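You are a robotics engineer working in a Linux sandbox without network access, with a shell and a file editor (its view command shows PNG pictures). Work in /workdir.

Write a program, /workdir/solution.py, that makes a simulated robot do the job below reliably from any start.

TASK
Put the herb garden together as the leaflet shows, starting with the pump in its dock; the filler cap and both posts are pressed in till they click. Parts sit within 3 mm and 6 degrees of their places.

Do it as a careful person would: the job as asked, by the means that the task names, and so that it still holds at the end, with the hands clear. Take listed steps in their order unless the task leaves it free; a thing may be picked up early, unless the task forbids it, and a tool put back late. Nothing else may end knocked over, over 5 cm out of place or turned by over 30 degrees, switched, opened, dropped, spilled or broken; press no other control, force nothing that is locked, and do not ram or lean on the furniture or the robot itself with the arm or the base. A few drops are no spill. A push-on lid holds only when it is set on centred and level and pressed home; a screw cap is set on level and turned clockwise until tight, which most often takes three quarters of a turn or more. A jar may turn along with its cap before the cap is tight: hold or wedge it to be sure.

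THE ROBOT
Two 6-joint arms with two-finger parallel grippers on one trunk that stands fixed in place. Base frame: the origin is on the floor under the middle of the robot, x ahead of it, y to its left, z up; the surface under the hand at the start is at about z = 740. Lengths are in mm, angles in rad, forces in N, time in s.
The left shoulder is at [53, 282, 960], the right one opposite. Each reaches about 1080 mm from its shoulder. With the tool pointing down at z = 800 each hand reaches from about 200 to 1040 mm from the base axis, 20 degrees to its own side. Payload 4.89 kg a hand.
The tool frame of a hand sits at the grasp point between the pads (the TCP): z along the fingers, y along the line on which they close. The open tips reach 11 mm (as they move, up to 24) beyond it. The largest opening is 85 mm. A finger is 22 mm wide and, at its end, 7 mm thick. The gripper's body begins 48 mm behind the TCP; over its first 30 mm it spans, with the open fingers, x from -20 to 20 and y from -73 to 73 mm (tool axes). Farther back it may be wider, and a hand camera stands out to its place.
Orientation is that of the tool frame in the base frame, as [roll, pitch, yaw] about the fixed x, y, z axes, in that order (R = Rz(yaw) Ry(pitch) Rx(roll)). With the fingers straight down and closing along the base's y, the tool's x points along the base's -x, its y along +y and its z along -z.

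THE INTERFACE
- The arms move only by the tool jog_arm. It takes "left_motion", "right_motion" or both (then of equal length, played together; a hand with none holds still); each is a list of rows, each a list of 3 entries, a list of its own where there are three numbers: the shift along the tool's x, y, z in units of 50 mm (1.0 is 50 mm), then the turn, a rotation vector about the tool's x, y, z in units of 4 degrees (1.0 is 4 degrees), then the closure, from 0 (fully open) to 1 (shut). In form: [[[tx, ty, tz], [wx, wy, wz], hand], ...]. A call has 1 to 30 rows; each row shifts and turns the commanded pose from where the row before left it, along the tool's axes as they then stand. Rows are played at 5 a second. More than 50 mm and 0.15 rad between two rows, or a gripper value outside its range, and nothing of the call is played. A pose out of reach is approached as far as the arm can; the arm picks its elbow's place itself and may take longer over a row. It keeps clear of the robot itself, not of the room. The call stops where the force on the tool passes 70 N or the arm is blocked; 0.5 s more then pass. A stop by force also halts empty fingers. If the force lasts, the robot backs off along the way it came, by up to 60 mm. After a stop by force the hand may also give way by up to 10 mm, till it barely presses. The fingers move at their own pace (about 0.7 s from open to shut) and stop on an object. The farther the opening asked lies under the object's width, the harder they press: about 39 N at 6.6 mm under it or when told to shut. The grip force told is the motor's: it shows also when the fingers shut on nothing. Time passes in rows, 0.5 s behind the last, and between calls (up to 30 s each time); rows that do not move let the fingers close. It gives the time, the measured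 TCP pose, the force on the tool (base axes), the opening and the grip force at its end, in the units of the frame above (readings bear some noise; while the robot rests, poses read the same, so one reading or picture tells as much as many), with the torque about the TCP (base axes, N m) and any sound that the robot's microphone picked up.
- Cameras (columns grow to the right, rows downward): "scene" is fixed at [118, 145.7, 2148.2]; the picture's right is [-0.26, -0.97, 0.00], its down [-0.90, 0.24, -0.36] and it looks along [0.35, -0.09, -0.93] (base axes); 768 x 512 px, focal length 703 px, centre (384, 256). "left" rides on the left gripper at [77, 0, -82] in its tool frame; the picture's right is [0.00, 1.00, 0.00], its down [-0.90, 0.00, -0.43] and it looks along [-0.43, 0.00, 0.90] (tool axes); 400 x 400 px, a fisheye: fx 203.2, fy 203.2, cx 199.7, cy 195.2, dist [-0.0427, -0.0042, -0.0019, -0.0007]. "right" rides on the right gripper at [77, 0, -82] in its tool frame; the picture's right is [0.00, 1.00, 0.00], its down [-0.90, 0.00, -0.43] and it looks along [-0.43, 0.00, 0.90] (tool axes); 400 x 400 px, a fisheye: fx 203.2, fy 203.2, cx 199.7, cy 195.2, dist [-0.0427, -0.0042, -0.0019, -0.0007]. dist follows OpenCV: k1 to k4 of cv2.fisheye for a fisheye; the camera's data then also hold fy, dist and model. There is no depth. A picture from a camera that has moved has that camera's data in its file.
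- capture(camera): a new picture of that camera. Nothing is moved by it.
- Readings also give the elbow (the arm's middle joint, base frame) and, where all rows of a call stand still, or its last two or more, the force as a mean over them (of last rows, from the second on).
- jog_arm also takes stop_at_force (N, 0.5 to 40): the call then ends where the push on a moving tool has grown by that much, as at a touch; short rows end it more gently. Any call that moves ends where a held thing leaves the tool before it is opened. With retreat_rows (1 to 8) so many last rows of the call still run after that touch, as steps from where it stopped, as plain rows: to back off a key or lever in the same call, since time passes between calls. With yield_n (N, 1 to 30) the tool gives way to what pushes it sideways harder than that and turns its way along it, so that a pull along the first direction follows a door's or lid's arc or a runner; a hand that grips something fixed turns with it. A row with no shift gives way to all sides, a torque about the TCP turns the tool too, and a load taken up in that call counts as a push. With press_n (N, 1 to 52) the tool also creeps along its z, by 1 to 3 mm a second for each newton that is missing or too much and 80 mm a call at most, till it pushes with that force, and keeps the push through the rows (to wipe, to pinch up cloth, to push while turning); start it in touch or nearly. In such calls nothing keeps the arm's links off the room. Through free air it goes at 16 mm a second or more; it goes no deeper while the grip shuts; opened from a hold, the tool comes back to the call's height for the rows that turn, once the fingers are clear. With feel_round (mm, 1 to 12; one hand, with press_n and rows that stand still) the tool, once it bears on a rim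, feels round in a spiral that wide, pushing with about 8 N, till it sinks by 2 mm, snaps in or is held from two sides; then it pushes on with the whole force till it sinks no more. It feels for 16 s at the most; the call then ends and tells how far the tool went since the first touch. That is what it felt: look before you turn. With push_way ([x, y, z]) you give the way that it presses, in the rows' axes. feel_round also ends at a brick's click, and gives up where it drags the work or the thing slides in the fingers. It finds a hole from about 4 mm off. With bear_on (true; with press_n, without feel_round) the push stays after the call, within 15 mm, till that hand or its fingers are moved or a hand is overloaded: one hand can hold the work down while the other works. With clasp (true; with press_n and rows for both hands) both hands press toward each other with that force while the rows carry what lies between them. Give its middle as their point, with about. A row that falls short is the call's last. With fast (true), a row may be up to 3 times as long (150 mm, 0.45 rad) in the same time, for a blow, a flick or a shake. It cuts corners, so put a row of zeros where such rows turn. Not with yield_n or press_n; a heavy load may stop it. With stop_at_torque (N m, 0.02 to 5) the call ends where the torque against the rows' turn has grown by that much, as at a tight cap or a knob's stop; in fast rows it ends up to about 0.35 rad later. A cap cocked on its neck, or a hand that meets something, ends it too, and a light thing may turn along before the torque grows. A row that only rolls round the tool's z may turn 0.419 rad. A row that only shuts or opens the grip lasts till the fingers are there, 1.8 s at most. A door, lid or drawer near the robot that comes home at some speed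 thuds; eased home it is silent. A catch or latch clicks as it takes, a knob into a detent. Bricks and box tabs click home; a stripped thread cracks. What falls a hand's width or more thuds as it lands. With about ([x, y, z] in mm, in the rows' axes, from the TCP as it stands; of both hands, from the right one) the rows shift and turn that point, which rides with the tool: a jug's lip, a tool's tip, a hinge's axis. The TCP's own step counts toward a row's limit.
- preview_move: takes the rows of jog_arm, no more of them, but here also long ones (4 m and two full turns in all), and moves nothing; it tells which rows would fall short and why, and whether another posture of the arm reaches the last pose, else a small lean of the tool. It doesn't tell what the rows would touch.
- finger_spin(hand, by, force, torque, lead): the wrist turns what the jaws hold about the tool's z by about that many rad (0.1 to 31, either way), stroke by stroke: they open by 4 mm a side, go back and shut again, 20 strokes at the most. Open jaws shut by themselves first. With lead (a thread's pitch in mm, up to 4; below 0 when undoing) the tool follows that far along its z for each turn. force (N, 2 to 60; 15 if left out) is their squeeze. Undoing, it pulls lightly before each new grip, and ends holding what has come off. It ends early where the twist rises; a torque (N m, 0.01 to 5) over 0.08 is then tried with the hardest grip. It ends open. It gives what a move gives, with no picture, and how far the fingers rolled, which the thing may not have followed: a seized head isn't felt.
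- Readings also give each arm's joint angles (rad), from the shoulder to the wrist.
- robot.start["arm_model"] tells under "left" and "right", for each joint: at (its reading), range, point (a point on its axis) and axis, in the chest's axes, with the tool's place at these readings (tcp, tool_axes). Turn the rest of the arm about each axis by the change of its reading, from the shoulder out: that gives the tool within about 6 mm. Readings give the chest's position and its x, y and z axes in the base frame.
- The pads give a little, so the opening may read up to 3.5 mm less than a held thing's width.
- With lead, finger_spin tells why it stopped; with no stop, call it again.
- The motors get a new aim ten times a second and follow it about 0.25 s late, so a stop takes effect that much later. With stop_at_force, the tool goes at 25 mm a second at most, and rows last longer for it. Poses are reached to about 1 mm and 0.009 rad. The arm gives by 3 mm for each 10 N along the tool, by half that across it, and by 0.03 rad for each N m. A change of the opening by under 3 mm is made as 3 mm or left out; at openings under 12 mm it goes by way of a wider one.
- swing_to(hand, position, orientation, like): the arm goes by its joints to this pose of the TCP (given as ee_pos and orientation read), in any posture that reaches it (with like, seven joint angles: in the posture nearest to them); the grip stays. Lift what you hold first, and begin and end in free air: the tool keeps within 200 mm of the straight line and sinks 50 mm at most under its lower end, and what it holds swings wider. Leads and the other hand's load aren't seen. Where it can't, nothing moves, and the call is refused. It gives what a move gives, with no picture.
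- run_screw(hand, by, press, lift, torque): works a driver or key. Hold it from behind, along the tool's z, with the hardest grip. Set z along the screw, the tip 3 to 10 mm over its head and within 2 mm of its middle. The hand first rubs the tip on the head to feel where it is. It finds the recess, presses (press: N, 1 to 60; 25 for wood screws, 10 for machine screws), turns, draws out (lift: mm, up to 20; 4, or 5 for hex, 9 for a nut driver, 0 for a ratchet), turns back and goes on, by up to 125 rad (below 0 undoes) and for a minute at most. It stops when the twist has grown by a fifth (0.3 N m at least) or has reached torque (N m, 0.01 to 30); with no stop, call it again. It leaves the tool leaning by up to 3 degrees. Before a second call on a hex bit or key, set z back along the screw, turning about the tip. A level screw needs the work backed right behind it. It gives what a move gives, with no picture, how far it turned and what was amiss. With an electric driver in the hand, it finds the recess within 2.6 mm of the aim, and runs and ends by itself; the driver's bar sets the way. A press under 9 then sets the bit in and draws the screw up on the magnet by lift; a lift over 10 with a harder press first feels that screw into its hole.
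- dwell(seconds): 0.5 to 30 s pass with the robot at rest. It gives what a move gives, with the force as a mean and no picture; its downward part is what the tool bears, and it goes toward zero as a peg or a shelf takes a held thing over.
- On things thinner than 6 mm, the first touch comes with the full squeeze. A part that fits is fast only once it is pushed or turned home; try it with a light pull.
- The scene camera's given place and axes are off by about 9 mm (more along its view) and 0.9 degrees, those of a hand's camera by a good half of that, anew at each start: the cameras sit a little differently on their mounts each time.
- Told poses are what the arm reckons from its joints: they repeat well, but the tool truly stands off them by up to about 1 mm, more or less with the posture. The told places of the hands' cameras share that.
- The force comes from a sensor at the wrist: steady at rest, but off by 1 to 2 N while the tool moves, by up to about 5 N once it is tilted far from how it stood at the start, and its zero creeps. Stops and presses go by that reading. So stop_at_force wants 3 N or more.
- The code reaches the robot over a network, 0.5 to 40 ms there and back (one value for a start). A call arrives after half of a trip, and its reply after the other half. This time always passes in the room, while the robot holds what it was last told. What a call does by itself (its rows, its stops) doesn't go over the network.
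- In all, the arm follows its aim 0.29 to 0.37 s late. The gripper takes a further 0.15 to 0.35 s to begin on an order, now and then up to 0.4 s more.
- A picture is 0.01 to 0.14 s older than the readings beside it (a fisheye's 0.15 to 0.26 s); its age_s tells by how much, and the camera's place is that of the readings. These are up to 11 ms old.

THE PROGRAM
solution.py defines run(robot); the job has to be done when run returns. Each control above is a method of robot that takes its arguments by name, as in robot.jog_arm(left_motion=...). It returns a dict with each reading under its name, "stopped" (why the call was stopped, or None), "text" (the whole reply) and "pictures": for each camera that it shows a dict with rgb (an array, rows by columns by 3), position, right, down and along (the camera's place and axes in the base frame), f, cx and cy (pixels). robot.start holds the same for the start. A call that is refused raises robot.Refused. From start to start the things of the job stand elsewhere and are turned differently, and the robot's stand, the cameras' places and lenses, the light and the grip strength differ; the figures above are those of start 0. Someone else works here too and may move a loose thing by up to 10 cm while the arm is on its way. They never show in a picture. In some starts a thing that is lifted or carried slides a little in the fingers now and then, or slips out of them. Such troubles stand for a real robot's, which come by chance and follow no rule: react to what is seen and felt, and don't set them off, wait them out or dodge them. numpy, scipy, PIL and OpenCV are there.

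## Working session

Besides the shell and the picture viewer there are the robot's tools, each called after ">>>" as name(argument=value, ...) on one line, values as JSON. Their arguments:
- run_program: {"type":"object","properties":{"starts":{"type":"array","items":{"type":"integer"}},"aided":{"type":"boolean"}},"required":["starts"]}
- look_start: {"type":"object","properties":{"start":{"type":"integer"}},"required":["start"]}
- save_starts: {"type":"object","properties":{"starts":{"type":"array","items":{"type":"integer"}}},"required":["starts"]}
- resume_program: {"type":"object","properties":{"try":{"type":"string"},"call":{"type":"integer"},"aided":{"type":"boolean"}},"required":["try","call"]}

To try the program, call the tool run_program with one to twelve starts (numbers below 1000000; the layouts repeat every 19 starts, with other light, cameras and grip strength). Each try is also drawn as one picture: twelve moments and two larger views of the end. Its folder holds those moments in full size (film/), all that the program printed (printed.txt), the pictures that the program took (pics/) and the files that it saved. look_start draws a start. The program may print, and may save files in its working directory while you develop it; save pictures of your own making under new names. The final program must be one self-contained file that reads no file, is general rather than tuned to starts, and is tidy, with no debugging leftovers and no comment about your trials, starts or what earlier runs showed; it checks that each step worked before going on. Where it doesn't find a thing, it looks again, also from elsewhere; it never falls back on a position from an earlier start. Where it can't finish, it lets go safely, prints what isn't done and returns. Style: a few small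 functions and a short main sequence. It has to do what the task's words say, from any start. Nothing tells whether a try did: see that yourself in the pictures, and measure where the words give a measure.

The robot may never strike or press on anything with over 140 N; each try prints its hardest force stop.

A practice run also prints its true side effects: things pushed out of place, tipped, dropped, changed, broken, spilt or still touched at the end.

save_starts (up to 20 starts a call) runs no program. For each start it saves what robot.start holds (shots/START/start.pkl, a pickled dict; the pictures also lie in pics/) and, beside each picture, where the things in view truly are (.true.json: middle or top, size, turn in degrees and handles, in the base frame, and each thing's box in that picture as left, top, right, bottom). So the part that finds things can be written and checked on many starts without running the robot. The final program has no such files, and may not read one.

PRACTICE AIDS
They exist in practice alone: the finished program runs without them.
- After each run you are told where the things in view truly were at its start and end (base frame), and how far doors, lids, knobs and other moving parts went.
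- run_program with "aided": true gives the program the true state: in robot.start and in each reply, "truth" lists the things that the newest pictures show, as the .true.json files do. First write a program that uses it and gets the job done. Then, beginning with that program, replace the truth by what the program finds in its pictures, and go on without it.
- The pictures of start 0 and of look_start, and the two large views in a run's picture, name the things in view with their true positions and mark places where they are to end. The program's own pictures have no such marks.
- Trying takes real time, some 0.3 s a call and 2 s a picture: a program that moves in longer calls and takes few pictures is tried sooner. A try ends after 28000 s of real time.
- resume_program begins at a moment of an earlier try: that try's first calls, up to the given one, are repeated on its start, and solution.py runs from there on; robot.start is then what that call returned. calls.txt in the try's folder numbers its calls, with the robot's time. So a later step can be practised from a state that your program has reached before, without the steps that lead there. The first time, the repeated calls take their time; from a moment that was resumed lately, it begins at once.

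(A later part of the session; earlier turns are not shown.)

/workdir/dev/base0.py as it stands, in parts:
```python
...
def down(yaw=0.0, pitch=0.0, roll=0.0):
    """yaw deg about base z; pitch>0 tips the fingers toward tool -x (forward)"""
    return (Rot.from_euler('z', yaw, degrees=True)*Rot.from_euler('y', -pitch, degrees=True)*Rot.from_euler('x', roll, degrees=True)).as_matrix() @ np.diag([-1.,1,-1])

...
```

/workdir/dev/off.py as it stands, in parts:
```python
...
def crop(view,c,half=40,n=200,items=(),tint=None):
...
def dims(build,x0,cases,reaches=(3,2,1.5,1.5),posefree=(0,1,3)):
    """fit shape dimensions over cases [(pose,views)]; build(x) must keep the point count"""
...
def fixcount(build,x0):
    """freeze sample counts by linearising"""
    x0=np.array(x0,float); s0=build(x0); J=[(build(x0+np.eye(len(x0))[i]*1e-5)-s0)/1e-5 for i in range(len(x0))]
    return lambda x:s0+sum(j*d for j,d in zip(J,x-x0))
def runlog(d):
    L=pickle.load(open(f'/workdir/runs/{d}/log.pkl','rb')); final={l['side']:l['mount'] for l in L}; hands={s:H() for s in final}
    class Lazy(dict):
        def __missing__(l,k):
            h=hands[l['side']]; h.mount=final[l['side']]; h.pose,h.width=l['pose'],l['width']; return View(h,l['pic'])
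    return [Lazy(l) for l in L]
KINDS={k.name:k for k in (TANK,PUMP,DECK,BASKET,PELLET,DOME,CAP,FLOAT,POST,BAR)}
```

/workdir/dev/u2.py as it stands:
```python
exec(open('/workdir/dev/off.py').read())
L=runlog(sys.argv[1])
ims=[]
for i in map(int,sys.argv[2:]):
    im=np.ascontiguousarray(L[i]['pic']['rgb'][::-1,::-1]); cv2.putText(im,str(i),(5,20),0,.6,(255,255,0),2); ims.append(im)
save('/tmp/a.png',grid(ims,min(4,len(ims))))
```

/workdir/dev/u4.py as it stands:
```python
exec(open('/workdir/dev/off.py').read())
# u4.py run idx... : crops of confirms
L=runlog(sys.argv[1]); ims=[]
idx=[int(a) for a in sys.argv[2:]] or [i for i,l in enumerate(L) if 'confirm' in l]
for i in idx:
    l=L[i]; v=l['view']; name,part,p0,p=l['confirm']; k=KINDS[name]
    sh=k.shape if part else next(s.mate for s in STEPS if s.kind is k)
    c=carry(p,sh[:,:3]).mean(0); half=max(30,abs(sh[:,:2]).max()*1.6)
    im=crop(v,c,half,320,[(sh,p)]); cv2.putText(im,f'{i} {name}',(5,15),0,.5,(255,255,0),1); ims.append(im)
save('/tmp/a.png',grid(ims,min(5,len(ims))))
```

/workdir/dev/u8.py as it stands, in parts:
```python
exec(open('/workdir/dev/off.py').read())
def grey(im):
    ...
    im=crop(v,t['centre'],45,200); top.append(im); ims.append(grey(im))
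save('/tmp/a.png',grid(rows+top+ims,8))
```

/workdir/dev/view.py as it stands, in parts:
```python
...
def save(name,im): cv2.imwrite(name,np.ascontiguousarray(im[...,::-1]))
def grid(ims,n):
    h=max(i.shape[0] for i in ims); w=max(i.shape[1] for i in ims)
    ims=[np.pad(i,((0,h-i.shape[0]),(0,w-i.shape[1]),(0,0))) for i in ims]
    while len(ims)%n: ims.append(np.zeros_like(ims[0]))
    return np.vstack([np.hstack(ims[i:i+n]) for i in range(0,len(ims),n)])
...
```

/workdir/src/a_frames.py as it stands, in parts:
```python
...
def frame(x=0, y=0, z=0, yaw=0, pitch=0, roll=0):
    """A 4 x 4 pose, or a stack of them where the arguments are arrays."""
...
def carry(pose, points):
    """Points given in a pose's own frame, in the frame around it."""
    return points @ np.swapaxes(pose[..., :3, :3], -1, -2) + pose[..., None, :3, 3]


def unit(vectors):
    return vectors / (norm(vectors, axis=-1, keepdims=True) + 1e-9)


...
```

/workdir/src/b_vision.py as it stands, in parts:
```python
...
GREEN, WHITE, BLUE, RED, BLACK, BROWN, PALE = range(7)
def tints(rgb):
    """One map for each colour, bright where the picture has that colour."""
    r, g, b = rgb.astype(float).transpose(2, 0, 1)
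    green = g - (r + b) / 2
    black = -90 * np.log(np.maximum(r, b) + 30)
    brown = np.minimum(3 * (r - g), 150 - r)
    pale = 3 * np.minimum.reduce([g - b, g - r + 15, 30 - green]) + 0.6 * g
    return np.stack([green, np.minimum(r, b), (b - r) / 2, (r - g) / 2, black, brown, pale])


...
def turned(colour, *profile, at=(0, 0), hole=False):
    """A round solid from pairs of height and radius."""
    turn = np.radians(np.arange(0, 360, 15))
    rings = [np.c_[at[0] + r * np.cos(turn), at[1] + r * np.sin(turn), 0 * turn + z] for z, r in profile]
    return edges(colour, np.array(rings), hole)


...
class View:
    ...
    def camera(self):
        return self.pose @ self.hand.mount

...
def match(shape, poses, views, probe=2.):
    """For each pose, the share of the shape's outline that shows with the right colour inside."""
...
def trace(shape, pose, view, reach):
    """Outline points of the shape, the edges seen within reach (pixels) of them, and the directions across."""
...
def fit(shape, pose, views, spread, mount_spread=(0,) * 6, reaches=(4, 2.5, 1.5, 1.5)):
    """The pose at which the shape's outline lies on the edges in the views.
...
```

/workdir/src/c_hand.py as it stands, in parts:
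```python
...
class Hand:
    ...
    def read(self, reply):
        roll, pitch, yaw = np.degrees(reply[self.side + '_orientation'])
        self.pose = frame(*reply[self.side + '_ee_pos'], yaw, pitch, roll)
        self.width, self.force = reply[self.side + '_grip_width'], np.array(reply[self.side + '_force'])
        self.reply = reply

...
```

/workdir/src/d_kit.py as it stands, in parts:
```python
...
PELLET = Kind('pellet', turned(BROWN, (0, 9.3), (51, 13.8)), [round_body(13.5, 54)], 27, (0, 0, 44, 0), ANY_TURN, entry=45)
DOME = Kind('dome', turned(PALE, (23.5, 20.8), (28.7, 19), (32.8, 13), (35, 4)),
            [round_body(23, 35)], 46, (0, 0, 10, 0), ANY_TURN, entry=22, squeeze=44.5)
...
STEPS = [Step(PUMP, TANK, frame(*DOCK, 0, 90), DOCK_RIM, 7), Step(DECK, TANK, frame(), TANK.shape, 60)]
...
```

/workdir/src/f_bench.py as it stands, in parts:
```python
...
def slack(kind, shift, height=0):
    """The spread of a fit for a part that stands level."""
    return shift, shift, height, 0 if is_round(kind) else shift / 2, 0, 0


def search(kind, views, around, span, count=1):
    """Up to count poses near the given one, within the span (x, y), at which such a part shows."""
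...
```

```bash
cd /workdir; for s in 0 4 9; do echo == $s; grep "real\|TROUB" runs/012_start$s/trace.txt | cut -c1-200; done; cat > dev/sum.py <<'E'
import sys,re
# one line per step: scores, probes, depth
for d in sys.argv[1:]:
    print('==',d); cur=None; out=[]
    for l in open(f'/workdir/runs/{d}/trace.txt'):
        if l.startswith('STEP'):
            cur=dict(h=l.split(' at call')[0][5:]+'@'+l.split()[-1],c=[],n=0,x=[]); out.append(cur)
        elif cur is None: continue
        elif l.startswith('CONFIRM'):
            m=re.search(r'(part|mate) \[.*?\] moved \[(.*?)\] m([\d.-]+) ?(true-est \[(.*?)\])?',l); mv=m[2].split()
            cur['c'].append(f"{m[1][0]}{m[3]}({mv[0]},{mv[1]})"+(f"e({','.join(m[5].split()[:2])})" if m[5] else ''))
        elif 'lower/creep' in l:
            cur['n']+=1; m=re.search(r' ([lr]) .*n\d+ \[(.*?)\] w([\d.]+)',l); cur['pose']=m[1]+' p'+m[2].split()[4]+' w'+m[3]
        elif l.startswith('LOWER'): cur['x'].append('d['+' '.join(l.split('[')[1].split(']')[0].split())+']')
        elif l.startswith('TROUBLE'): cur['x'].append(l[8:70].strip())
        elif '/press' in l: cur['x'].append('press '+l[l.index('F['):].strip()[:170])
    for c in out: print(c['h'],c.get('pose',''),'n',c['n'],*c['c'],*c['x'])
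E
python dev/sum.py 012_start4 012_start9
```

```text
== 0
TROUBLE install the float stick is not where it was
TROUBLE install the float stick is not where it was
TROUBLE install the float stick is not where it was
TROUBLE install the left arm was stopped: stopped in row 10 (left hand): the held thing left the tool; the commanded pose is now the measured one
real 373.4441227912903 cpu 55.654670118
== 4
TROUBLE install the float stick is not where it was
TROUBLE install the float stick is not where it was
TROUBLE install the float stick is not where it was
real 399.01235151290894 cpu 44.928561857
== 9
TROUBLE install the right arm was stopped: stopped in row 6 (right hand): the held thing left the tool; the commanded pose is now the measured one
TROUBLE install the float stick is not where it was
TROUBLE install the float stick is not where it was
TROUBLE install the float stick is not where it was
TROUBLE install the left arm was stopped: stopped in row 7 (left hand): the held thing left the tool; the commanded pose is now the measured one
real 408.01878356933594 cpu 51.940498392
== 012_start4
0 pump@32 r p0.2 w40.0 n 2 p0.72(0.7,0.5)e(0.1,-0.6) p0.98(1.2,-2.1)e(-0.9,-0.6) m0.57(-1.2,-0.7) p0.95(-0.8,-2.5)e(-0.1,1.9) p0.84(-0.6,0.1)e(-0.1,1.5) d[1.2 -1.6 0.1] d[0.3 -0.3 0.1]
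1 deck@66 l p-10.1 w11.9 n 1 m0.95(0.6,2.8) p0.83(0.2,-0.3)e(-0.2,-0.3) p0.81(0.1,-0.3)e(-0.3,-0.5) d[-0. 0.2 0.2]
2 basket@93 r p-0.1 w36.0 n 1 m0.88(-0.4,-0.4) p0.87(-0.1,0.1)e(0.7,0.7) p0.90(0.6,-0.4)e(0.3,1.2) d[0.8 -0.1 -0.4]
3 basket@110 r p-0. w36.8 n 1 m0.86(0.2,-0.1) p0.92(0.5,0.1)e(0.4,0.4) p0.89(0.2,0.1)e(0.2,1.4) d[0.3 0.4 -0.]
4 basket@127 r p-0. w38.0 n 1 m0.85(-0.5,0.1) p0.91(0.4,-0.3)e(0.5,0.6) p0.89(0.1,-0.2)e(-0.,0.5) d[0.3 -0.1 -0.2]
5 basket@144 r p-0. w37.1 n 1 m0.82(-0.,-0.1) p0.86(0.3,0.2)e(0.6,-0.) p0.88(0.9,0.1)e(-0.2,1.4) d[0.9 0.2 0.1]
6 pellet@161 r p-10.2 w26.4 n 1 m0.64(0.5,-0.4) p1.00(0.3,0.3)e(0.6,0.7) p0.94(0.1,-0.9)e(-0.,0.6) d[0.6 -0.9 -0.6]
7 pellet@178 r p-9.9 w26.7 n 1 m0.67(0.5,0.7) p0.99(-0.1,0.5)e(0.5,0.4) p0.95(-0.3,-1.)e(0.3,0.7) d[0.1 -0.6 -0.]
8 pellet@195 r p-0.3 w26.4 n 1 m0.66(0.2,-0.3) p0.99(-0.1,0.4)e(0.5,0.2) p0.96(-0.5,-0.2)e(0.9,-0.2) d[-0.3 -0.3 -0.3]
9 pellet@212 r p-10. w26.4 n 1 m0.65(1.2,0.6) p0.98(-0.,-0.2)e(0.6,0.5) p0.95(-0.6,-0.8)e(0.,1.6) d[-0.2 -0.3 -0.1]
10 dome@229 r p-10.2 w45.2 n 1 m0.63(0.6,-0.4) p0.83(1.4,0.2)e(-0.7,0.3) p0.22(0.2,1.1)e(-1.3,-0.3) d[-1. 0.3 -7.5]
11 dome@246 r p-9.7 w44.4 n 1 m0.66(0.5,0.8) p0.81(0.3,-0.)e(-0.5,1.6) p0.14(1.,-0.8)e(-0.9,-0.6) d[0.8 -1. -6.6]
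12 dome@263 r p-9.8 w44.7 n 1 m0.58(0.1,-0.7) p0.81(0.7,0.1)e(-0.4,1.8) p0.22(1.6,0.4)e(-1.1,1.7) d[1.2 0.8 -7.9]
13 dome@280 r p-9.9 w45.5 n 1 m0.63(0.8,0.9) p0.76(-0.7,-0.3)e(-0.2,1.4) p0.22(1.6,0.8)e(-1.7,-1.4) d[0.2 -0.2 -6.9]
14 filler cap@297 l p-20.1 w18.0 n 1 m0.81(2.2,1.8) p0.66(0.1,1.1)e(1.,-0.8) p0.58(-0.3,-0.6)e(-0.2,-0.8) d[-0.3 0.2 1.] press F[-10.1   5.8  34.5] HELD [ 760.6 -211.5  805.9] -
15 float stick@316  n 0 m0.91(0.8,1.5) p0.33(-0.3,0.1)e(0.7,-1.1) install the float stick is not where it was
15 float stick@328  n 0 m0.90(0.8,1.4) p0.33(0.3,0.5)e(0.4,-1.4) install the float stick is not where it was
15 float stick@340  n 0 m0.91(0.7,1.4) p0.33(0.1,0.3)e(0.6,-1.) install the float stick is not where it was
16 post@352 l p-40.1 w15.9 n 1 m0.72(2.5,0.7) p0.72(0.7,-0.3) p0.63(-5.2,4.3) d[0. -0.7 2.2] press F[ 0.4 -2.2 32.8] HELD [ 820.8 -249.1  813. ] -   KEY heard=snap
17 post@370 l p-10.2 w15.9 n 1 m0.68(1.,0.2) p0.68(-0.7,-0.5) p0.69(0.7,1.) d[-0.1 0. 2.1] press F[-3.4  2.1 31.2] HELD [820.1  20.5 810.9] -   KEY heard=snap
18 light bar@388 l p-30. w40.0 n 1 m0.96(0.7,1.1) p0.97(-0.6,-0.1)e(1.6,-1.) p0.72(-0.6,-0.8)e(-0.6,-1.8) d[-0.9 0.3 -0.9]
== 012_start9
0 pump@32 r p-0. w40.0 n 2 p0.76(1.1,0.6)e(-0.1,0.8) p0.97(0.2,-0.3)e(1.4,1.2) m0.67(-0.5,-0.2) p0.95(1.4,-0.1)e(0.,1.2) p0.93(0.7,-0.3)e(0.1,0.4) d[0.7 0.1 0.] d[0.4 -1.1 -0.]
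1 deck@66 l p-0. w11.8 n 1 m0.82(-0.9,-1.2) p0.88(-0.3,-0.7)e(0.5,1.7) p0.84(0.,-0.5)e(1.2,1.7) d[0.3 -0.2 0.]
2 basket@93 r p-9.7 w38.1 n 1 m0.93(-0.1,0.2) p0.85(0.4,0.7)e(-0.6,-1.) p0.87(-0.5,1.)e(-0.,-0.5) d[-1. 0.2 0.1]
3 basket@110 r p-0.2 w36.6 n 1 m0.94(0.2,0.3) p0.94(0.3,0.6)e(-0.5,-0.7) p0.89(0.7,0.2)e(-0.3,-0.7) d[0.9 0.2 0.1]
4 basket@127 r p-0. w35.9 n 1 m0.94(0.2,0.3) p0.95(0.4,0.6)e(-0.3,-0.7) p0.93(-0.2,-0.2)e(0.5,-0.4) d[0.3 -0.1 0.]
5 basket@144 r p0.2 w37.7 n 1 m0.93(0.2,-0.2) p0.95(-0.,-0.2)e(-0.1,-0.1) p0.91(0.7,0.)e(-0.1,-0.1) d[0.8 -0.5 0.]
6 pellet@161 r p-9.6 w26.3 n 1 m0.77(-0.3,1.) p1.00(0.8,0.8)e(-0.6,-0.5) p0.84(1.2,1.3)e(-0.5,-1.7) d[0.6 0.7 1.3]
7 pellet@178 r p-10.3 w26.6 n 1 m0.79(1.1,1.) p1.00(0.7,0.8)e(-0.6,-0.9) p0.98(0.8,-0.5)e(-0.4,-0.8) d[0.6 -0.6 1.6]
8 pellet@195 r p-0.3 w25.9 n 1 m0.83(0.5,0.6) p0.95(0.6,0.3)e(-0.7,-0.5) p0.96(0.1,-0.3)e(-0.,-0.6) d[0.7 -0. 0.7]
9 pellet@212  n 0 m0.76(1.2,1.2) p0.99(0.1,0.8)e(-0.6,-0.9) install the right arm was stopped: stopped in row 6 (right han
9 pellet@230 r p0.1 w26.3 n 1 m0.75(0.9,-0.4) p0.99(0.,-0.)e(-0.8,-0.3) p0.96(-0.6,-0.4)e(0.4,-0.5) d[-0.2 -0.2 0.3]
10 dome@247 r p-10.1 w45.1 n 1 m0.75(-0.5,0.9) p0.93(1.2,-1.3)e(-1.1,1.1) p-0.05(0.4,-0.1)e(-99.6,-472.2) d[1.3 -1.3 -7.8]
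11 dome@264 r p-9.7 w45.5 n 1 m0.75(0.8,1.4) p0.91(1.5,-0.9)e(-1.5,0.1) p0.52(0.7,0.5)e(-2.,-2.2) d[-0.9 -0.3 -7.]
12 dome@281 r p-9.8 w45.5 n 1 m0.72(0.9,-0.2) p0.90(1.4,-1.5)e(-1.1,1.3) p0.29(0.7,0.2)e(-1.9,1.6) d[-0.7 0.9 -5.3]
13 dome@298 r p-20. w45.1 n 1 m0.69(0.9,0.7) p0.87(1.3,-1.6)e(-1.8,1.3) p0.34(1.3,0.1)e(-1.5,-2.1) d[0.1 0.4 -6.]
14 filler cap@315 l p-20.3 w17.8 n 1 m0.96(-0.1,-1.4) p0.58(1.2,0.4) p0.62(0.,-0.6) d[-0.1 0.4 2.3] press F[-4.6 10.  33. ] HELD [ 759.  -164.7  802.3] -   KEY heard=snap
15 float stick@334  n 0 m0.97(-0.4,-1.7) p0.39(0.7,-0.3)e(-0.6,2.) install the float stick is not where it was
15 float stick@346  n 0 m0.96(-0.4,-1.6) p0.39(0.3,0.)e(-0.1,1.8) install the float stick is not where it was
15 float stick@358  n 0 m0.96(-0.5,-1.5) p0.40(0.6,0.3)e(-0.3,2.4) install the float stick is not where it was
16 post@370 l p-30.3 w15.5 n 1 m0.80(0.,-2.) p0.62(1.2,-1.1) p0.57(0.4,-0.2) d[0.8 -0.5 1.9] press F[ 3.1  4.4 13.5] HELD [ 819.4 -200.7  793.5] -   KEY heard=snap
17 post@388 l p-0.4 w15.9 n 1 m0.82(-0.9,-1.7) p0.74(1.5,-0.2) p0.69(1.2,0.2) d[0.6 -0.3 2.2] press F[-0.6  3.1 14.9] HELD [817.4  69.3 795.2] -   KEY heard=snap
18 light bar@406  n 0 m0.95(-0.1,-1.) p0.98(-0.9,-0.5)e(0.7,1.7) install the left arm was stopped: stopped in row 7 (left hand)
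18 light bar@424 l p-30. w40.0 n 1 m0.97(-0.1,1.5) p0.96(-0.9,-0.8)e(1.3,1.3) p0.98(-0.3,-0.2)e(0.9,-0.6) d[0.3 -0.6 -1.1]
```

```bash
cd /workdir
for s in 0 4 9; do echo == $s; grep -B1 "left the tool" runs/012_start$s/trace.txt | grep "^  #.* t" | cut -c1-200;  grep "heard" runs/012_start$s/trace.txt | cut -c1-30,100-260; done; echo; for s in 0 9; do grep "put/travel/move.*HELD" runs/012_start$s/trace.txt | sed 's/.*true-est//; s/.*HELD.*-/-/' | tr -s ' ' | tr '\n' ';'; echo; done; sed -n '/STEP 10 /,/STEP 12 /p' runs/012_start9/trace.txt | grep -v "pic\|sight" | cut -c1-190
```

```text
== 0
  #363 t702 l install/take/move n4 [828.  426.7 941.1  10.   -0.1  -0.1] w15.5 F[ 0.9  0.4 -0.8] HELD [827.6 426.4 792. ] -  
  #364 t705 l put/travel/move n13 [ 772.1  139.  1009.3   -8.8    0.1    0.2] w0.0 F[ 0.7  0.7 -0.6]  STOP stopped in row 10 (left hand): the held thing left the tool; the commanded pose is now the me
  #295 t573 l put/lower/creep 5] HELD [ 710.1 -112.4  806.2] true-est [-0.1 -0.6  0.3] tilt 0 STOP touch  KEY heard=snap
  #350 t681 l install/put/pres.1] HELD [ 771.2 -149.2  812.7] -   KEY heard=snap
  #364 t705 l put/travel/move ]  STOP stopped in row 10 (left hand): the held thing left the tool; the commanded pose is now the measured one  KEY heard=thud
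== 4
  #311 t625 l put/lower/creep 4] HELD [ 760.2 -211.3  806. ] - STOP touch  KEY heard=snap
  #366 t738 l install/put/pres.8] HELD [ 820.8 -249.1  813. ] -   KEY heard=snap
  #384 t771 l install/put/presLD [820.1  20.5 810.9] -   KEY heard=snap
== 9
  #221 t414 r install/take/move n5 [ 878.1 -389.8  930.4  -10.1  -10.    -0.1] w26.3 F[ 0.   0.4 -1.1] HELD [ 880.1 -390.3  860.4] true-est [-0.1  0.2  0.6] tilt 0  
  #222 t416 r put/travel/move n15 [ 845.5 -262.2  930.3   32.4  -10.    -0.4] w0.0 F[ 0.   0.1 -0.8]  STOP stopped in row 6 (right hand): the held thing left the tool; the commanded pose is now the me
  #415 t781 l install/take/move n6 [738.1 336.8 929.6   4.9 -29.9  -0.1] w40.0 F[ 1.7  2.5 -4. ] HELD [743.5 337.2 900.8] true-est [0.5 0.8 0.2] tilt 0 yaw 0.2  
  #416 t783 l put/travel/move n19 [ 757.1  243.8 1036.5  -17.2  -30.1   -0. ] w9.6 F[ 2.   3.3 -2.5]  STOP stopped in row 7 (left hand): the held thing left the tool; the commanded pose is now the mea
  #222 t416 r put/travel/move ]  STOP stopped in row 6 (right hand): the held thing left the tool; the commanded pose is now the measured one  KEY heard=thud
  #330 t618 l install/put/pres. ] HELD [ 759.  -164.7  802.3] -   KEY heard=snap
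  #384 t724 l install/put/pres.5] HELD [ 819.4 -200.7  793.5] -   KEY heard=snap
  #402 t757 l install/put/presLD [817.4  69.3 795.2] -   KEY heard=snap
  #416 t783 l put/travel/move ]  STOP stopped in row 7 (left hand): the held thing left the tool; the commanded pose is now the measured one  KEY heard=thud

 [-0.3 -1. -2.6] tilt 0 yaw 0.0 ; [-0.3 -1. -2.7] tilt 0 yaw 0.0 ; [-0.2 -0.6 0.4] tilt 0 yaw 0.3 ; [ 0.7 0.3 -0.8] tilt 0 ; [-0.2 0.4 0.2] tilt 1 ; [ 0.7 -0.3 0.6] tilt 1 ; [ 0.4 -0. -0.2] tilt 0 ; [ 0.2 -0.1 -0.5] tilt 1 ; [ 0.5 -0.2 0.5] tilt 1 ; [-0. -0.5 -0.4] tilt 0 ; [0.4 0. 0.5] tilt 1 ; [-0.7 -1.8 -0.2] tilt 0 ; [-0.3 -1.5 -0.4] tilt 0 ; [ 0.1 -1.1 -0.5] tilt 0 ; [-0.6 -0.4 0.2] tilt 0 ;- ;- ;
 [ 0.4 -0.3 0.1] tilt 0 yaw 0.6 ; [ 0.4 1.1 -0.4] tilt 0 yaw -0.1 ; [0.1 0.8 0. ] tilt 0 yaw 0.1 ; [-0.4 -0.6 0.3] tilt 0 ; [ 0.3 0. -0.3] tilt 0 ; [-0.8 -0.2 0.2] tilt 0 ; [ 0.1 -0.1 0. ] tilt 0 ; [-0.3 -0.6 -0.3] tilt 1 ; [ 0.5 -0.5 0.2] tilt 0 ; [-0.6 -0. 0.4] tilt 1 ; [-0.5 -0.8 -0.2] tilt 0 ; [ -98.4 -472.8 -109.8] tilt 0 ; [-0.7 -0.9 0.5] tilt 0 ; [-0.8 1. -0.4] tilt 0 ; [-0.6 -2. 0.5] tilt 0 ;- ;- ;- ; [ 0. -0.1 0. ] tilt 0 yaw -0.1 ;
STEP 10 dome at call 247
CONFIRM dome mate [816.2  21.2 777.  -90.1] moved [-0.5  0.9  0.   0. ] m0.75 
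CONFIRM dome part [ 641.1 -480.1  744.     0. ] moved [ 1.2 -1.3  0.   0. ] m0.93 true-est [-1.1  1.1 -0.5] tilt 0
  #252 t467 r take/travel/move n8 [ 639.4 -478.4  811.4  -50.1  -10.    -0. ] w55.9 F[ 0.1  0.  -0.5]   
  #253 t470 r install/take/creep n11 [ 639.2 -478.4  777.4  -50.1  -10.    -0. ] w55.9 F[ 0.3  0.1 -0.4]   
  #254 t471 r install/take/grip n1 [ 639.2 -478.4  777.4  -50.1  -10.    -0. ] w45.1 F[ 0.   0.  -0.5]   
  #256 t473 r install/take/move n6 [ 638.9 -478.3  929.7  -50.1  -10.    -0. ] w45.1 F[ 0.   0.2 -1. ] HELD [ 640.5 -480.2  896.3] true-est [  -0.5    1.2 -152.8] tilt 0  
  #257 t477 r put/travel/move n20 [814.2  19.6 886.7  59.9 -10.1   0.1] w45.1 F[ 0.   0.2 -0.3] HELD [815.4  21.8 853.3] true-est [ -98.4 -472.8 -109.8] tilt 0  
  #259 t478 r put/lower/move n3 [814.1  19.5 876.   59.9 -10.1   0.1] w45.1 F[-0.7  1.  -0.1] HELD [815.3  21.7 842.6] true-est [ -98.3 -472.7  -99.1] tilt 0  
  #260 t484 r put/lower/creep n25 [816.2  17.7 840.9  59.9 -10.1   0.1] w45.1 F[-0.3  0.5 -0.4] HELD [817.4  19.9 807.5] true-est [-100.4 -470.9  -64. ] tilt 0  
LOWER dome foot-goal [ 1.3 -1.3 -7.8]
  #261 t485 r install/put/grip n1 [816.2  17.7 840.9  59.9 -10.1   0.1] w55.9 F[-0.4  0.5 -0.6]   
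  #262 t486 r install/put/move n4 [815.9  17.7 890.8  59.9 -10.1   0.1] w55.9 F[-0.1  0.3 -0.6]   
CONFIRM dome part [816.6  21.2 815.3 109.9] moved [ 0.4 -0.1  0.   0. ] m-0.05 true-est [ -99.6 -472.2  -71.8] tilt 0
INSTALL dome
STEP 11 dome at call 264
CONFIRM dome mate [817.3 -34.3 777.  -90.1] moved [0.8 1.4 0.  0. ] m0.75 
CONFIRM dome part [ 718.5 -451.1  744.     0. ] moved [ 1.5 -0.9  0.   0. ] m0.91 true-est [-1.5  0.1 -0.5] tilt 0
  #269 t497 r take/travel/move n5 [ 717.1 -450.4  811.5  -30.1  -10.2   -0.1] w55.9 F[ 0.6  0.1 -0.8]   
  #270 t500 r install/take/creep n11 [ 716.8 -450.1  777.1  -30.1  -10.2   -0.1] w55.9 F[ 0.2  0.  -1.3]   
  #271 t501 r install/take/grip n1 [ 716.9 -450.2  777.2  -30.1   -9.7   -0.1] w45.5 F[-0.1  0.2 -1. ]   
  #273 t503 r install/take/move n6 [ 716.2 -450.1  929.7  -30.1   -9.9   -0.1] w45.5 F[ 0.7  0.9 -0.9] HELD [ 717.8 -451.1  896.5] true-est [-0.8  0.1 -0. ] tilt 0  
  #274 t507 r put/travel/move n18 [815.8 -35.7 886.2  60.   -9.7  -0.1] w45.5 F[ 0.   0.2 -0.4] HELD [816.8 -34.1 853. ] true-est [-0.7 -0.9  0.5] tilt 0  
  #276 t508 r put/lower/move n3 [815.9 -35.7 876.8  60.   -9.7  -0.1] w45.5 F[-0.3 -0.3 -0.7] HELD [816.9 -34.1 843.6] true-est [-0.8 -0.9 -0.1] tilt 0  
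  #277 t514 r put/lower/creep n25 [815.5 -36.2 841.5  60.   -9.7  -0.1] w45.5 F[-0.1  0.2  0.2] HELD [816.5 -34.6 808.3] true-est [-0.4 -1.4  7.2] tilt 0  
LOWER dome foot-goal [-0.9 -0.3 -7. ]
  #278 t515 r install/put/grip n1 [815.7 -36.3 840.5  60.   -9.7  -0.1] w56.2 F[ 0.4  0.4 -0.6]   
  #279 t516 r install/put/move n4 [815.1 -36.7 891.1  60.   -9.7  -0.1] w56.2 F[ 0.1  0.3 -1.1]   
CONFIRM dome part [818.  -33.8 815.3  89.9] moved [0.7 0.5 0.  0. ] m0.52 true-est [-2.  -2.2  0.2] tilt 0
INSTALL dome
STEP 12 dome at call 281
```

```bash
cd /workdir && grep -A8 "^SURVEY" runs/012_start9/trace.txt | grep -v "^  #\|^--\|CONFIRM" | sed -n '19,27p' | cut -c1-150;  grep -A3 "^SURVEY" runs/012_start9/trace.txt | tail -4 | cut -c1-150; grep -n "#22[2-9] \|#41[6-9] \|#42[0-4] " runs/012_start9/trace.txt | cut -c1-110; tail -32 runs/012_start0/trace.txt | grep "pic\|SURV\|light\|post" | cut -c1-100 | head
```

```text
    dome [ 717.  -450.2  744.     0. ] true-est [-0.  -0.8 -0.5] tilt 0
    dome [ 866.4 -505.7  744.     0. ] true-est [-0.4 -0.3 -0.5] tilt 0
    dome [ 799.7 -478.8  744.     0. ] true-est [ 0.3 -0.2 -0.5] tilt 0
    dome [ 639.9 -478.8  744.     0. ] true-est [ 0.1 -0.2 -0.5] tilt 0
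STEP 9 pellet at call 230
SURVEY 
    float stick [743.8 404.1 744.    0. ] true-est [ 0.2  1.9 -0.5] tilt 0
    post [815.3 388.2 744.    0. ] -
    post [874.6 392.3 744.    0. ] -
SURVEY 
    float stick [742.3 411.1 744.    0. ] true-est [ 0.7  1.9 -0.5] tilt 0
    light bar [752.6 285.5 744.   -6.7] true-est [0.4 0.5 0. ] tilt 0 yaw -0.3
STEP 18 light bar at call 424
305:  #222 t416 r put/travel/move n15 [ 845.5 -262.2  930.3   32.4  -10.    -0.4] w0.0 F[ 0.   0.1 -0.8]  STOP
307:  #223 t417 r run/run/grip n1 [ 845.5 -262.2  930.1   32.4  -10.    -0.4] w36.6 F[ 0.2  0.  -0.8]   
308:  #224 t418 r run/run/move n4 [ 845.7 -262.4  990.2   32.4   -9.9   -0.4] w36.6 F[-0.2  0.6 -0.3]   
309:  #225 t421 r look_from/travel/move n10 [ 666.  -364.4  950.3   -0.    -0.     0. ] w84.7 F[ 0.   0.7 -0.1
310:  #226 pic 71
311:  #227 t424 r look_from/travel/move n12 [ 776.6 -384.1  950.1  -60.    -0.1   -0.1] w84.7 F[-0.7 -0.1 -0.2
312:  #228 pic 72
313:  #229 t427 r look_from/travel/move n15 [ 866.4 -364.2  949.7   24.6    0.3   -0.1] w84.7 F[-0.5  0.3 -0.1
584:  #416 t783 l put/travel/move n19 [ 757.1  243.8 1036.5  -17.2  -30.1   -0. ] w9.6 F[ 2.   3.3 -2.5]  STOP
586:  #417 t784 l run/run/grip n1 [ 756.9  243.9 1036.7  -17.2  -30.1   -0.1] w50.0 F[ 1.4  3.2 -2.5]   
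587:  #418 t786 l run/run/move n4 [ 756.7  243.6 1096.2  -17.2  -30.1   -0.1] w50.0 F[ 2.2  1.9 -3. ]   
588:  #419 t789 l look_from/travel/move n12 [ 639.7  317.  1010.1    0.1   -0.1   -0. ] w85.1 F[-0.4  1.  -0.5
589:  #420 pic 132
590:  #421 t792 l look_from/travel/move n12 [ 749.3  336.8 1010.3   59.9   -0.     0.1] w85.1 F[-0.7  0.2 -0.8
591:  #422 pic 133
592:  #423 t795 l look_from/travel/move n15 [ 839.9  316.6 1010.1  -24.8    0.2    0. ] w85.1 F[-0.8  1.2 -1.5
593:  #424 pic 134
  #370 pic 118
  #372 pic 119
  #374 pic 120
  #376 pic 121
  #378 pic 122
SURVEY 
    light bar [656.9 366.6 744.    2.4] true-est [40.1  0.4  0. ] tilt 0 yaw 0.6
STEP 17 post at call 378
```

```bash
cd /workdir && cat > dev/u2.py <<'E'
exec(open('/workdir/dev/off.py').read())
# u2.py RUN idx.. [RUN idx..]
ims=[]
for a in sys.argv[1:]:
    if 'start' in a: L=runlog(a); continue
    i=int(a); im=np.ascontiguousarray(L[i]['pic']['rgb'][::-1,::-1]); cv2.putText(im,str(i),(5,20),0,.6,(255,255,0),2); ims.append(im)
save('/tmp/a.png',grid(ims,min(4,len(ims))))
E
python dev/u2.py 012_start9 14 72 73 133 012_start0 117 118 120 122
```

```text
(no output)
```

View /tmp/a.png

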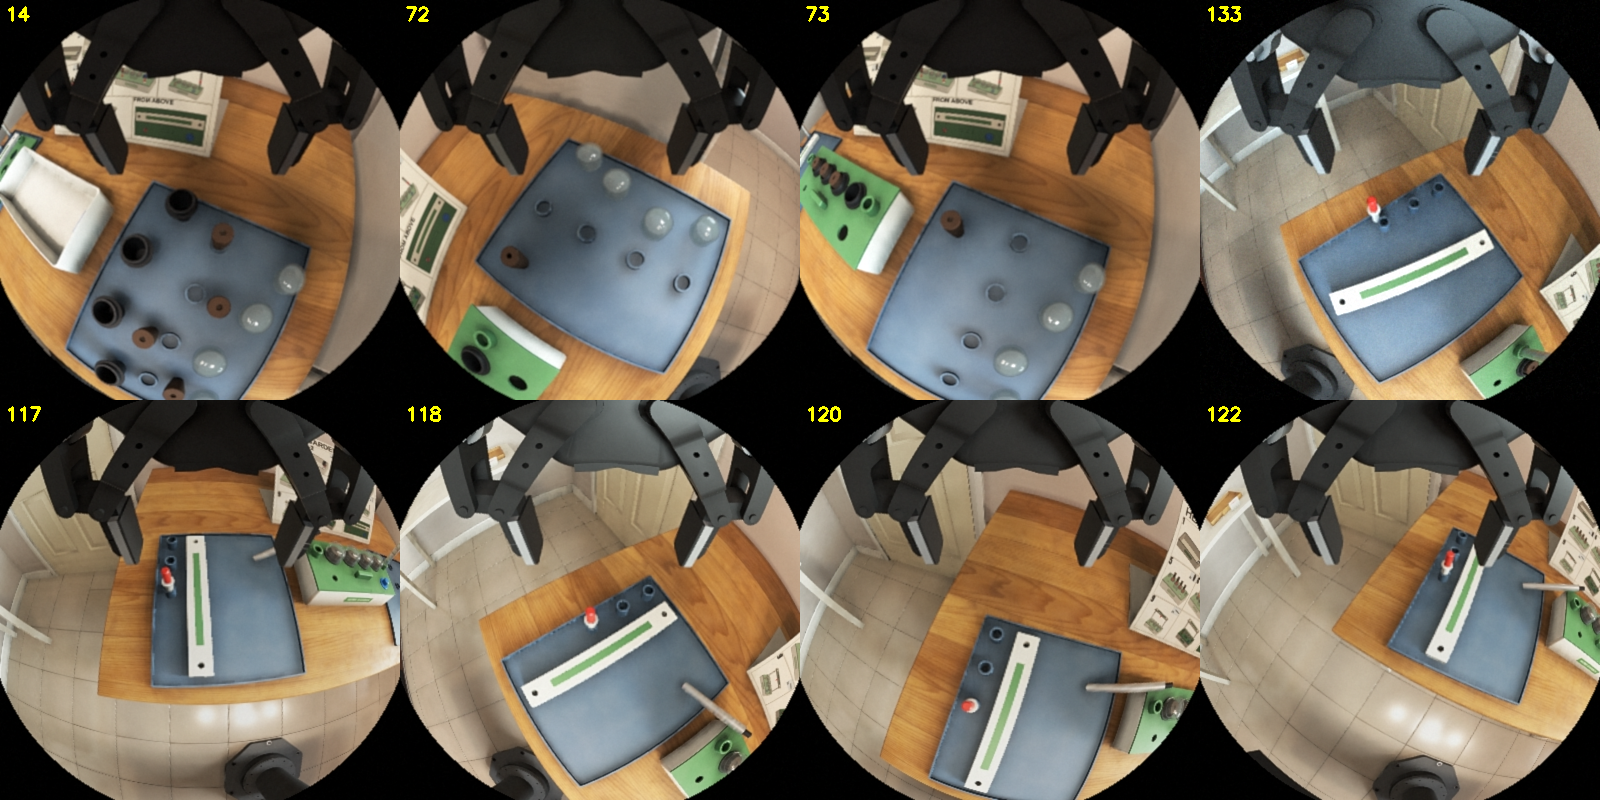

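```bash
cd /workdir
cat > dev/u4.py <<'E'
exec(open('/workdir/dev/off.py').read())
# u4.py kind[:mate|:loose|:seated] RUN.. : crops of confirms, refitted with the present models
kind,_,mode=sys.argv[1].partition(':'); ims=[]
for d in sys.argv[2:]:
  L=runlog(d)
  for i,l in enumerate(L):
    if 'confirm' not in l: continue
    name,part,p0,p=l['confirm']; k=KINDS[name]
    m='mate' if not part else 'seated' if 'put' in l['name'] else 'loose'
    if not name.startswith(kind) or (mode and m!=mode): continue
    v=l['view']; sh=k.shape if part else next(s.mate for s in STEPS if s.kind is k)
    p=fit(sh,p0,[v],slack(k,2))
    c=carry(p,sh[:,:3]).mean(0); half=max(30,abs(sh[:,:2]).max()*1.5,np.ptp(sh[:,2])*.35)
    im=crop(v,c,half,260,[(sh,p)]); cv2.putText(im,f'{d[9:]}/{i} {match(sh,p[None],[v])[0]:.2f}',(5,15),0,.5,(255,255,0),1); ims.append(im)
save('/tmp/a.png',grid(ims[:24],min(6,len(ims))))
E
python dev/u4.py dome 012_start0 012_start4 012_start9; cp /tmp/a.png /tmp/b.png; python - <<'E'
import cv2
im=cv2.imread('/tmp/b.png'); print(im.shape)
E
```

```text
(1040, 1560, 3)
```

View /tmp/a.png

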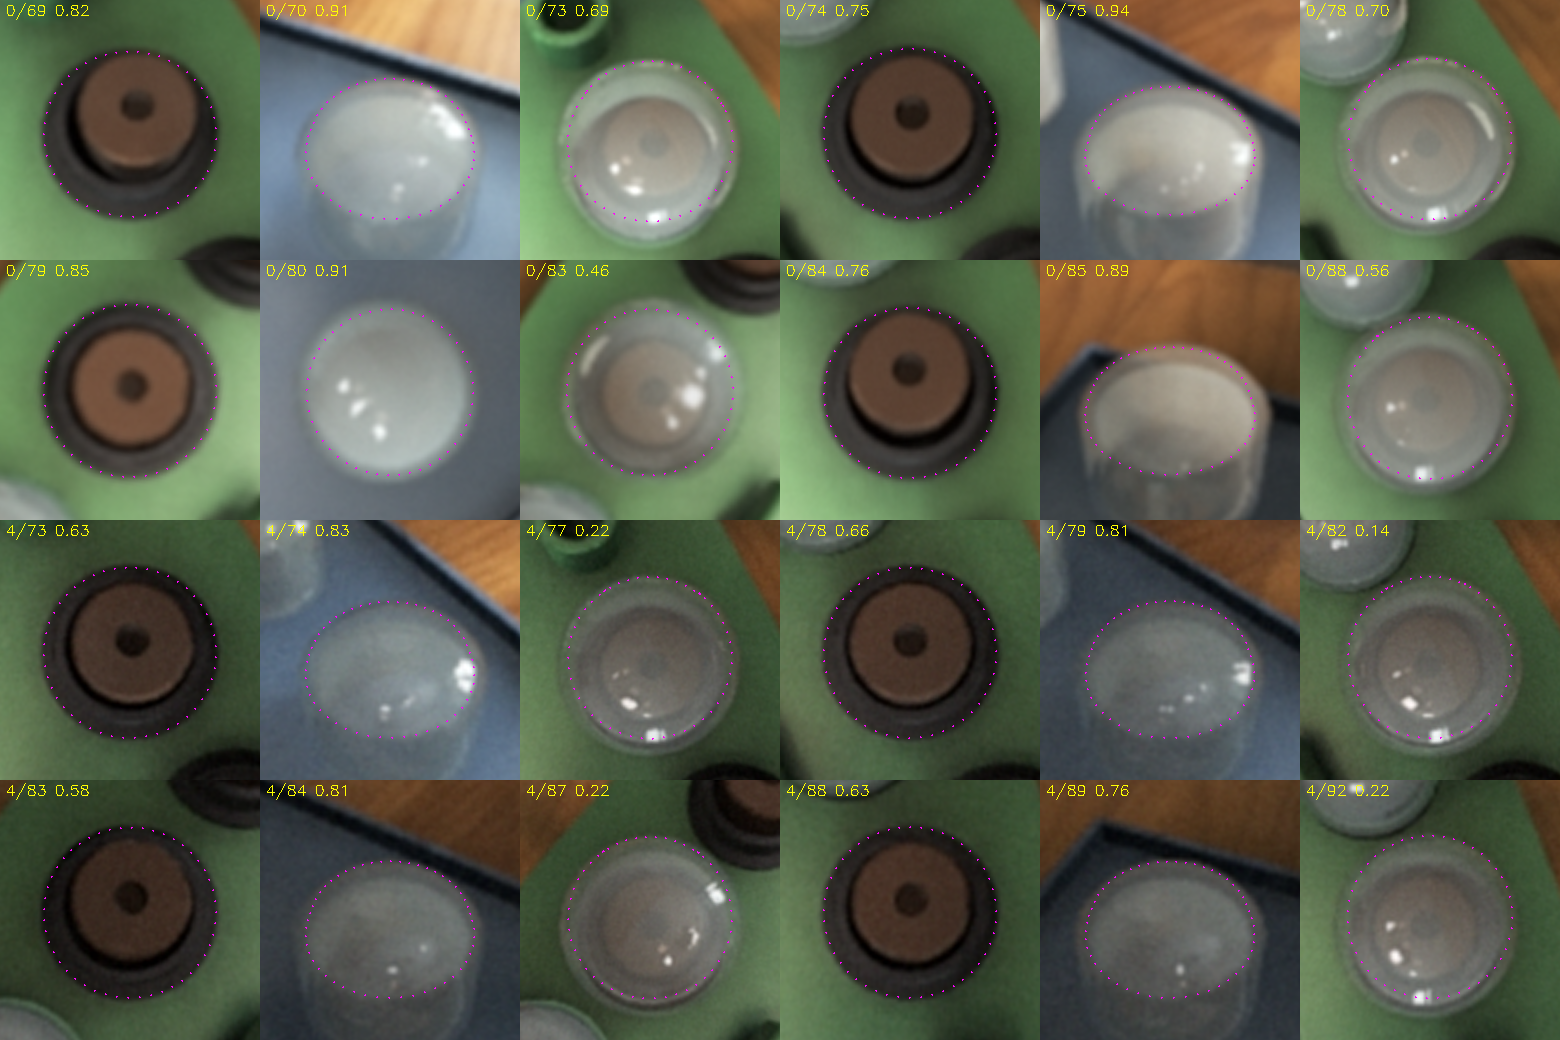

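```bash
cd /workdir && sed -i 's/g - r + 15, 30 - green\]/g - r + 15, 0.17 * g - green]/' src/b_vision.py && cat >> dev/off.py <<'E'
NM={'pump':'water pump','light bar':'light bar','filler cap':'filler cap','float stick':'float stick','pellet':'peat pellet','basket':'grow basket','dome':'sprout dome','deck':'grow deck'}
def truth_of(l,name,p):
    c=[t for t in l['truth'] or [] if t['name']==NM.get(name)]
    if not c: return None
    t=min(c,key=lambda t:norm(np.array(t['centre'])[:2]-p[:2,3])); return t if norm(np.array(t['centre'])[:2]-p[:2,3])<15 else None
def confirms(runs,name,mode):
    for d in runs:
        L=runlog(d)
        for i,l in enumerate(L):
            if 'confirm' not in l: continue
            n,part,p0,p=l['confirm']; m='mate' if not part else 'seated' if 'put' in l['name'] else 'loose'
            if n==name and m==mode: yield d,i,l,p0,p
def bias(d,names,mode):
    E=[np.array(t['centre'][:2])-p[:2,3] for n in names for _,i,l,p0,p in confirms([d],n,mode) for t in [truth_of(l,n,p)] if t]
    return np.median(E,0)
E
cat > dev/u9.py <<'E'
exec(open('/workdir/dev/off.py').read())
R=['012_start0','012_start4','012_start9']
C={}
for mode in ('loose','seated'):
    B={d:bias(d,['basket','pellet'],mode) for d in R}; C[mode]=[]
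    for d,i,l,p0,p in confirms(R,'dome',mode):
        t=truth_of(l,'dome',p)
        if t: C[mode].append((frame(*(t['centre'][:2]-B[d]),p[2,3]),[l['view']]))
def ev(sh):
    for mode in C:
        E=[];S=[]
        for p,vs in C[mode]:
            for o in ((1,1),(-1,-1),(1,-1),(-1,1)):
                q=fit(sh,p@frame(*o),vs,slack(DOME,2)); d=unit((p-vs[0].camera())[:2,3]); e=(q-p)[:2,3]
                E.append((e@d,np.cross(np.r_[d,0],np.r_[e,0])[2])); S.append(match(sh,q[None],vs)[0])
        E=np.array(E); print(' ',mode,'mean',E.mean(0),'sd',E.std(0),'max',abs(E).max(0),'score',np.min(S).round(2),np.median(S).round(2))
ev(DOME.shape)
b=lambda x:turned(PALE,(x[0],x[1]),(x[0]+.1,x[1])); x0=[25,20.5]
x,_=dims(fixcount(b,x0),x0,C['loose'],posefree=(),reaches=(2,1.5,1.5)); disc=b(x); ev(disc)
b=lambda x:turned(PALE,(0,x[0]),(x[1],x[0]),(x[2],x[3]),(35,x[4])); x0=[23.1,24.1,31.1,19,9]
shell=b(x0); ev(shell)
x,_=dims(fixcount(b,x0),x0,C['loose']+C['seated'],posefree=(),reaches=(2,1.5,1.5)); shell=b(x); ev(shell)
ev(np.vstack([disc,shell]))
E
python dev/u9.py
```

```text
  loose mean [1.41 0.03] sd [0.74 0.5 ] max [2.5  1.36] score 0.75 0.89
  seated mean [ 0.12 -0.1 ] sd [1.54 1.32] max [2.78 2.35] score 0.66 0.79
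dims [23.02 19.7 ] median 0.52 489
  loose mean [ 0.09 -0.03] sd [0.8  0.73] max [4.84 3.34] score 0.59 0.79
  seated mean [-0.35  0.25] sd [0.95 0.53] max [2.87 2.75] score 0.33 0.61
  loose mean [ 0.4  -0.14] sd [0.7  0.49] max [1.35 0.95] score 0.75 0.81
  seated mean [0.2  0.16] sd [0.5  0.54] max [0.9  1.55] score 0.86 0.92
dims [22.65 25.62 30.15 19.3   9.  ] median 0.52 988
  loose mean [ 0.49 -0.19] sd [0.67 0.48] max [1.35 1.03] score 0.78 0.85
  seated mean [-0.07  0.13] sd [0.5  0.52] max [0.98 1.51] score 0.88 0.93
  loose mean [ 0.03 -0.11] sd [0.47 0.29] max [1.19 0.7 ] score 0.71 0.82
  seated mean [-0.1   0.07] sd [0.48 0.27] max [1.01 0.66] score 0.68 0.76
```

```bash
cd /workdir && python - <<'E'
p='src/d_kit.py'; s=open(p).read()
s=s.replace("turned(PALE, (23.5, 20.8), (28.7, 19), (32.8, 13), (35, 4)),","""np.vstack([turned(PALE, (0, 22.7), (25.6, 22.7), (30.2, 19.3), (35, 9)),
                               turned(PALE, (23, 19.7), (23.1, 19.7))]),""")
open(p,'w').write(s)
E
python dev/u4.py float:loose 012_start0 012_start4 012_start9; cp /tmp/a.png /tmp/1.png; python dev/u4.py post 012_start0 012_start4 012_start9; cp /tmp/a.png /tmp/2.png; python - <<'E'
import cv2,numpy as np
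a=cv2.imread('/tmp/1.png'); b=cv2.imread('/tmp/2.png')
a=np.hstack([a[:260,:520],a[:260,780:1300],a[260:,:520]])
cv2.imwrite('/tmp/a.png',np.vstack([a,b]))
E
```

```text
(no output)
```

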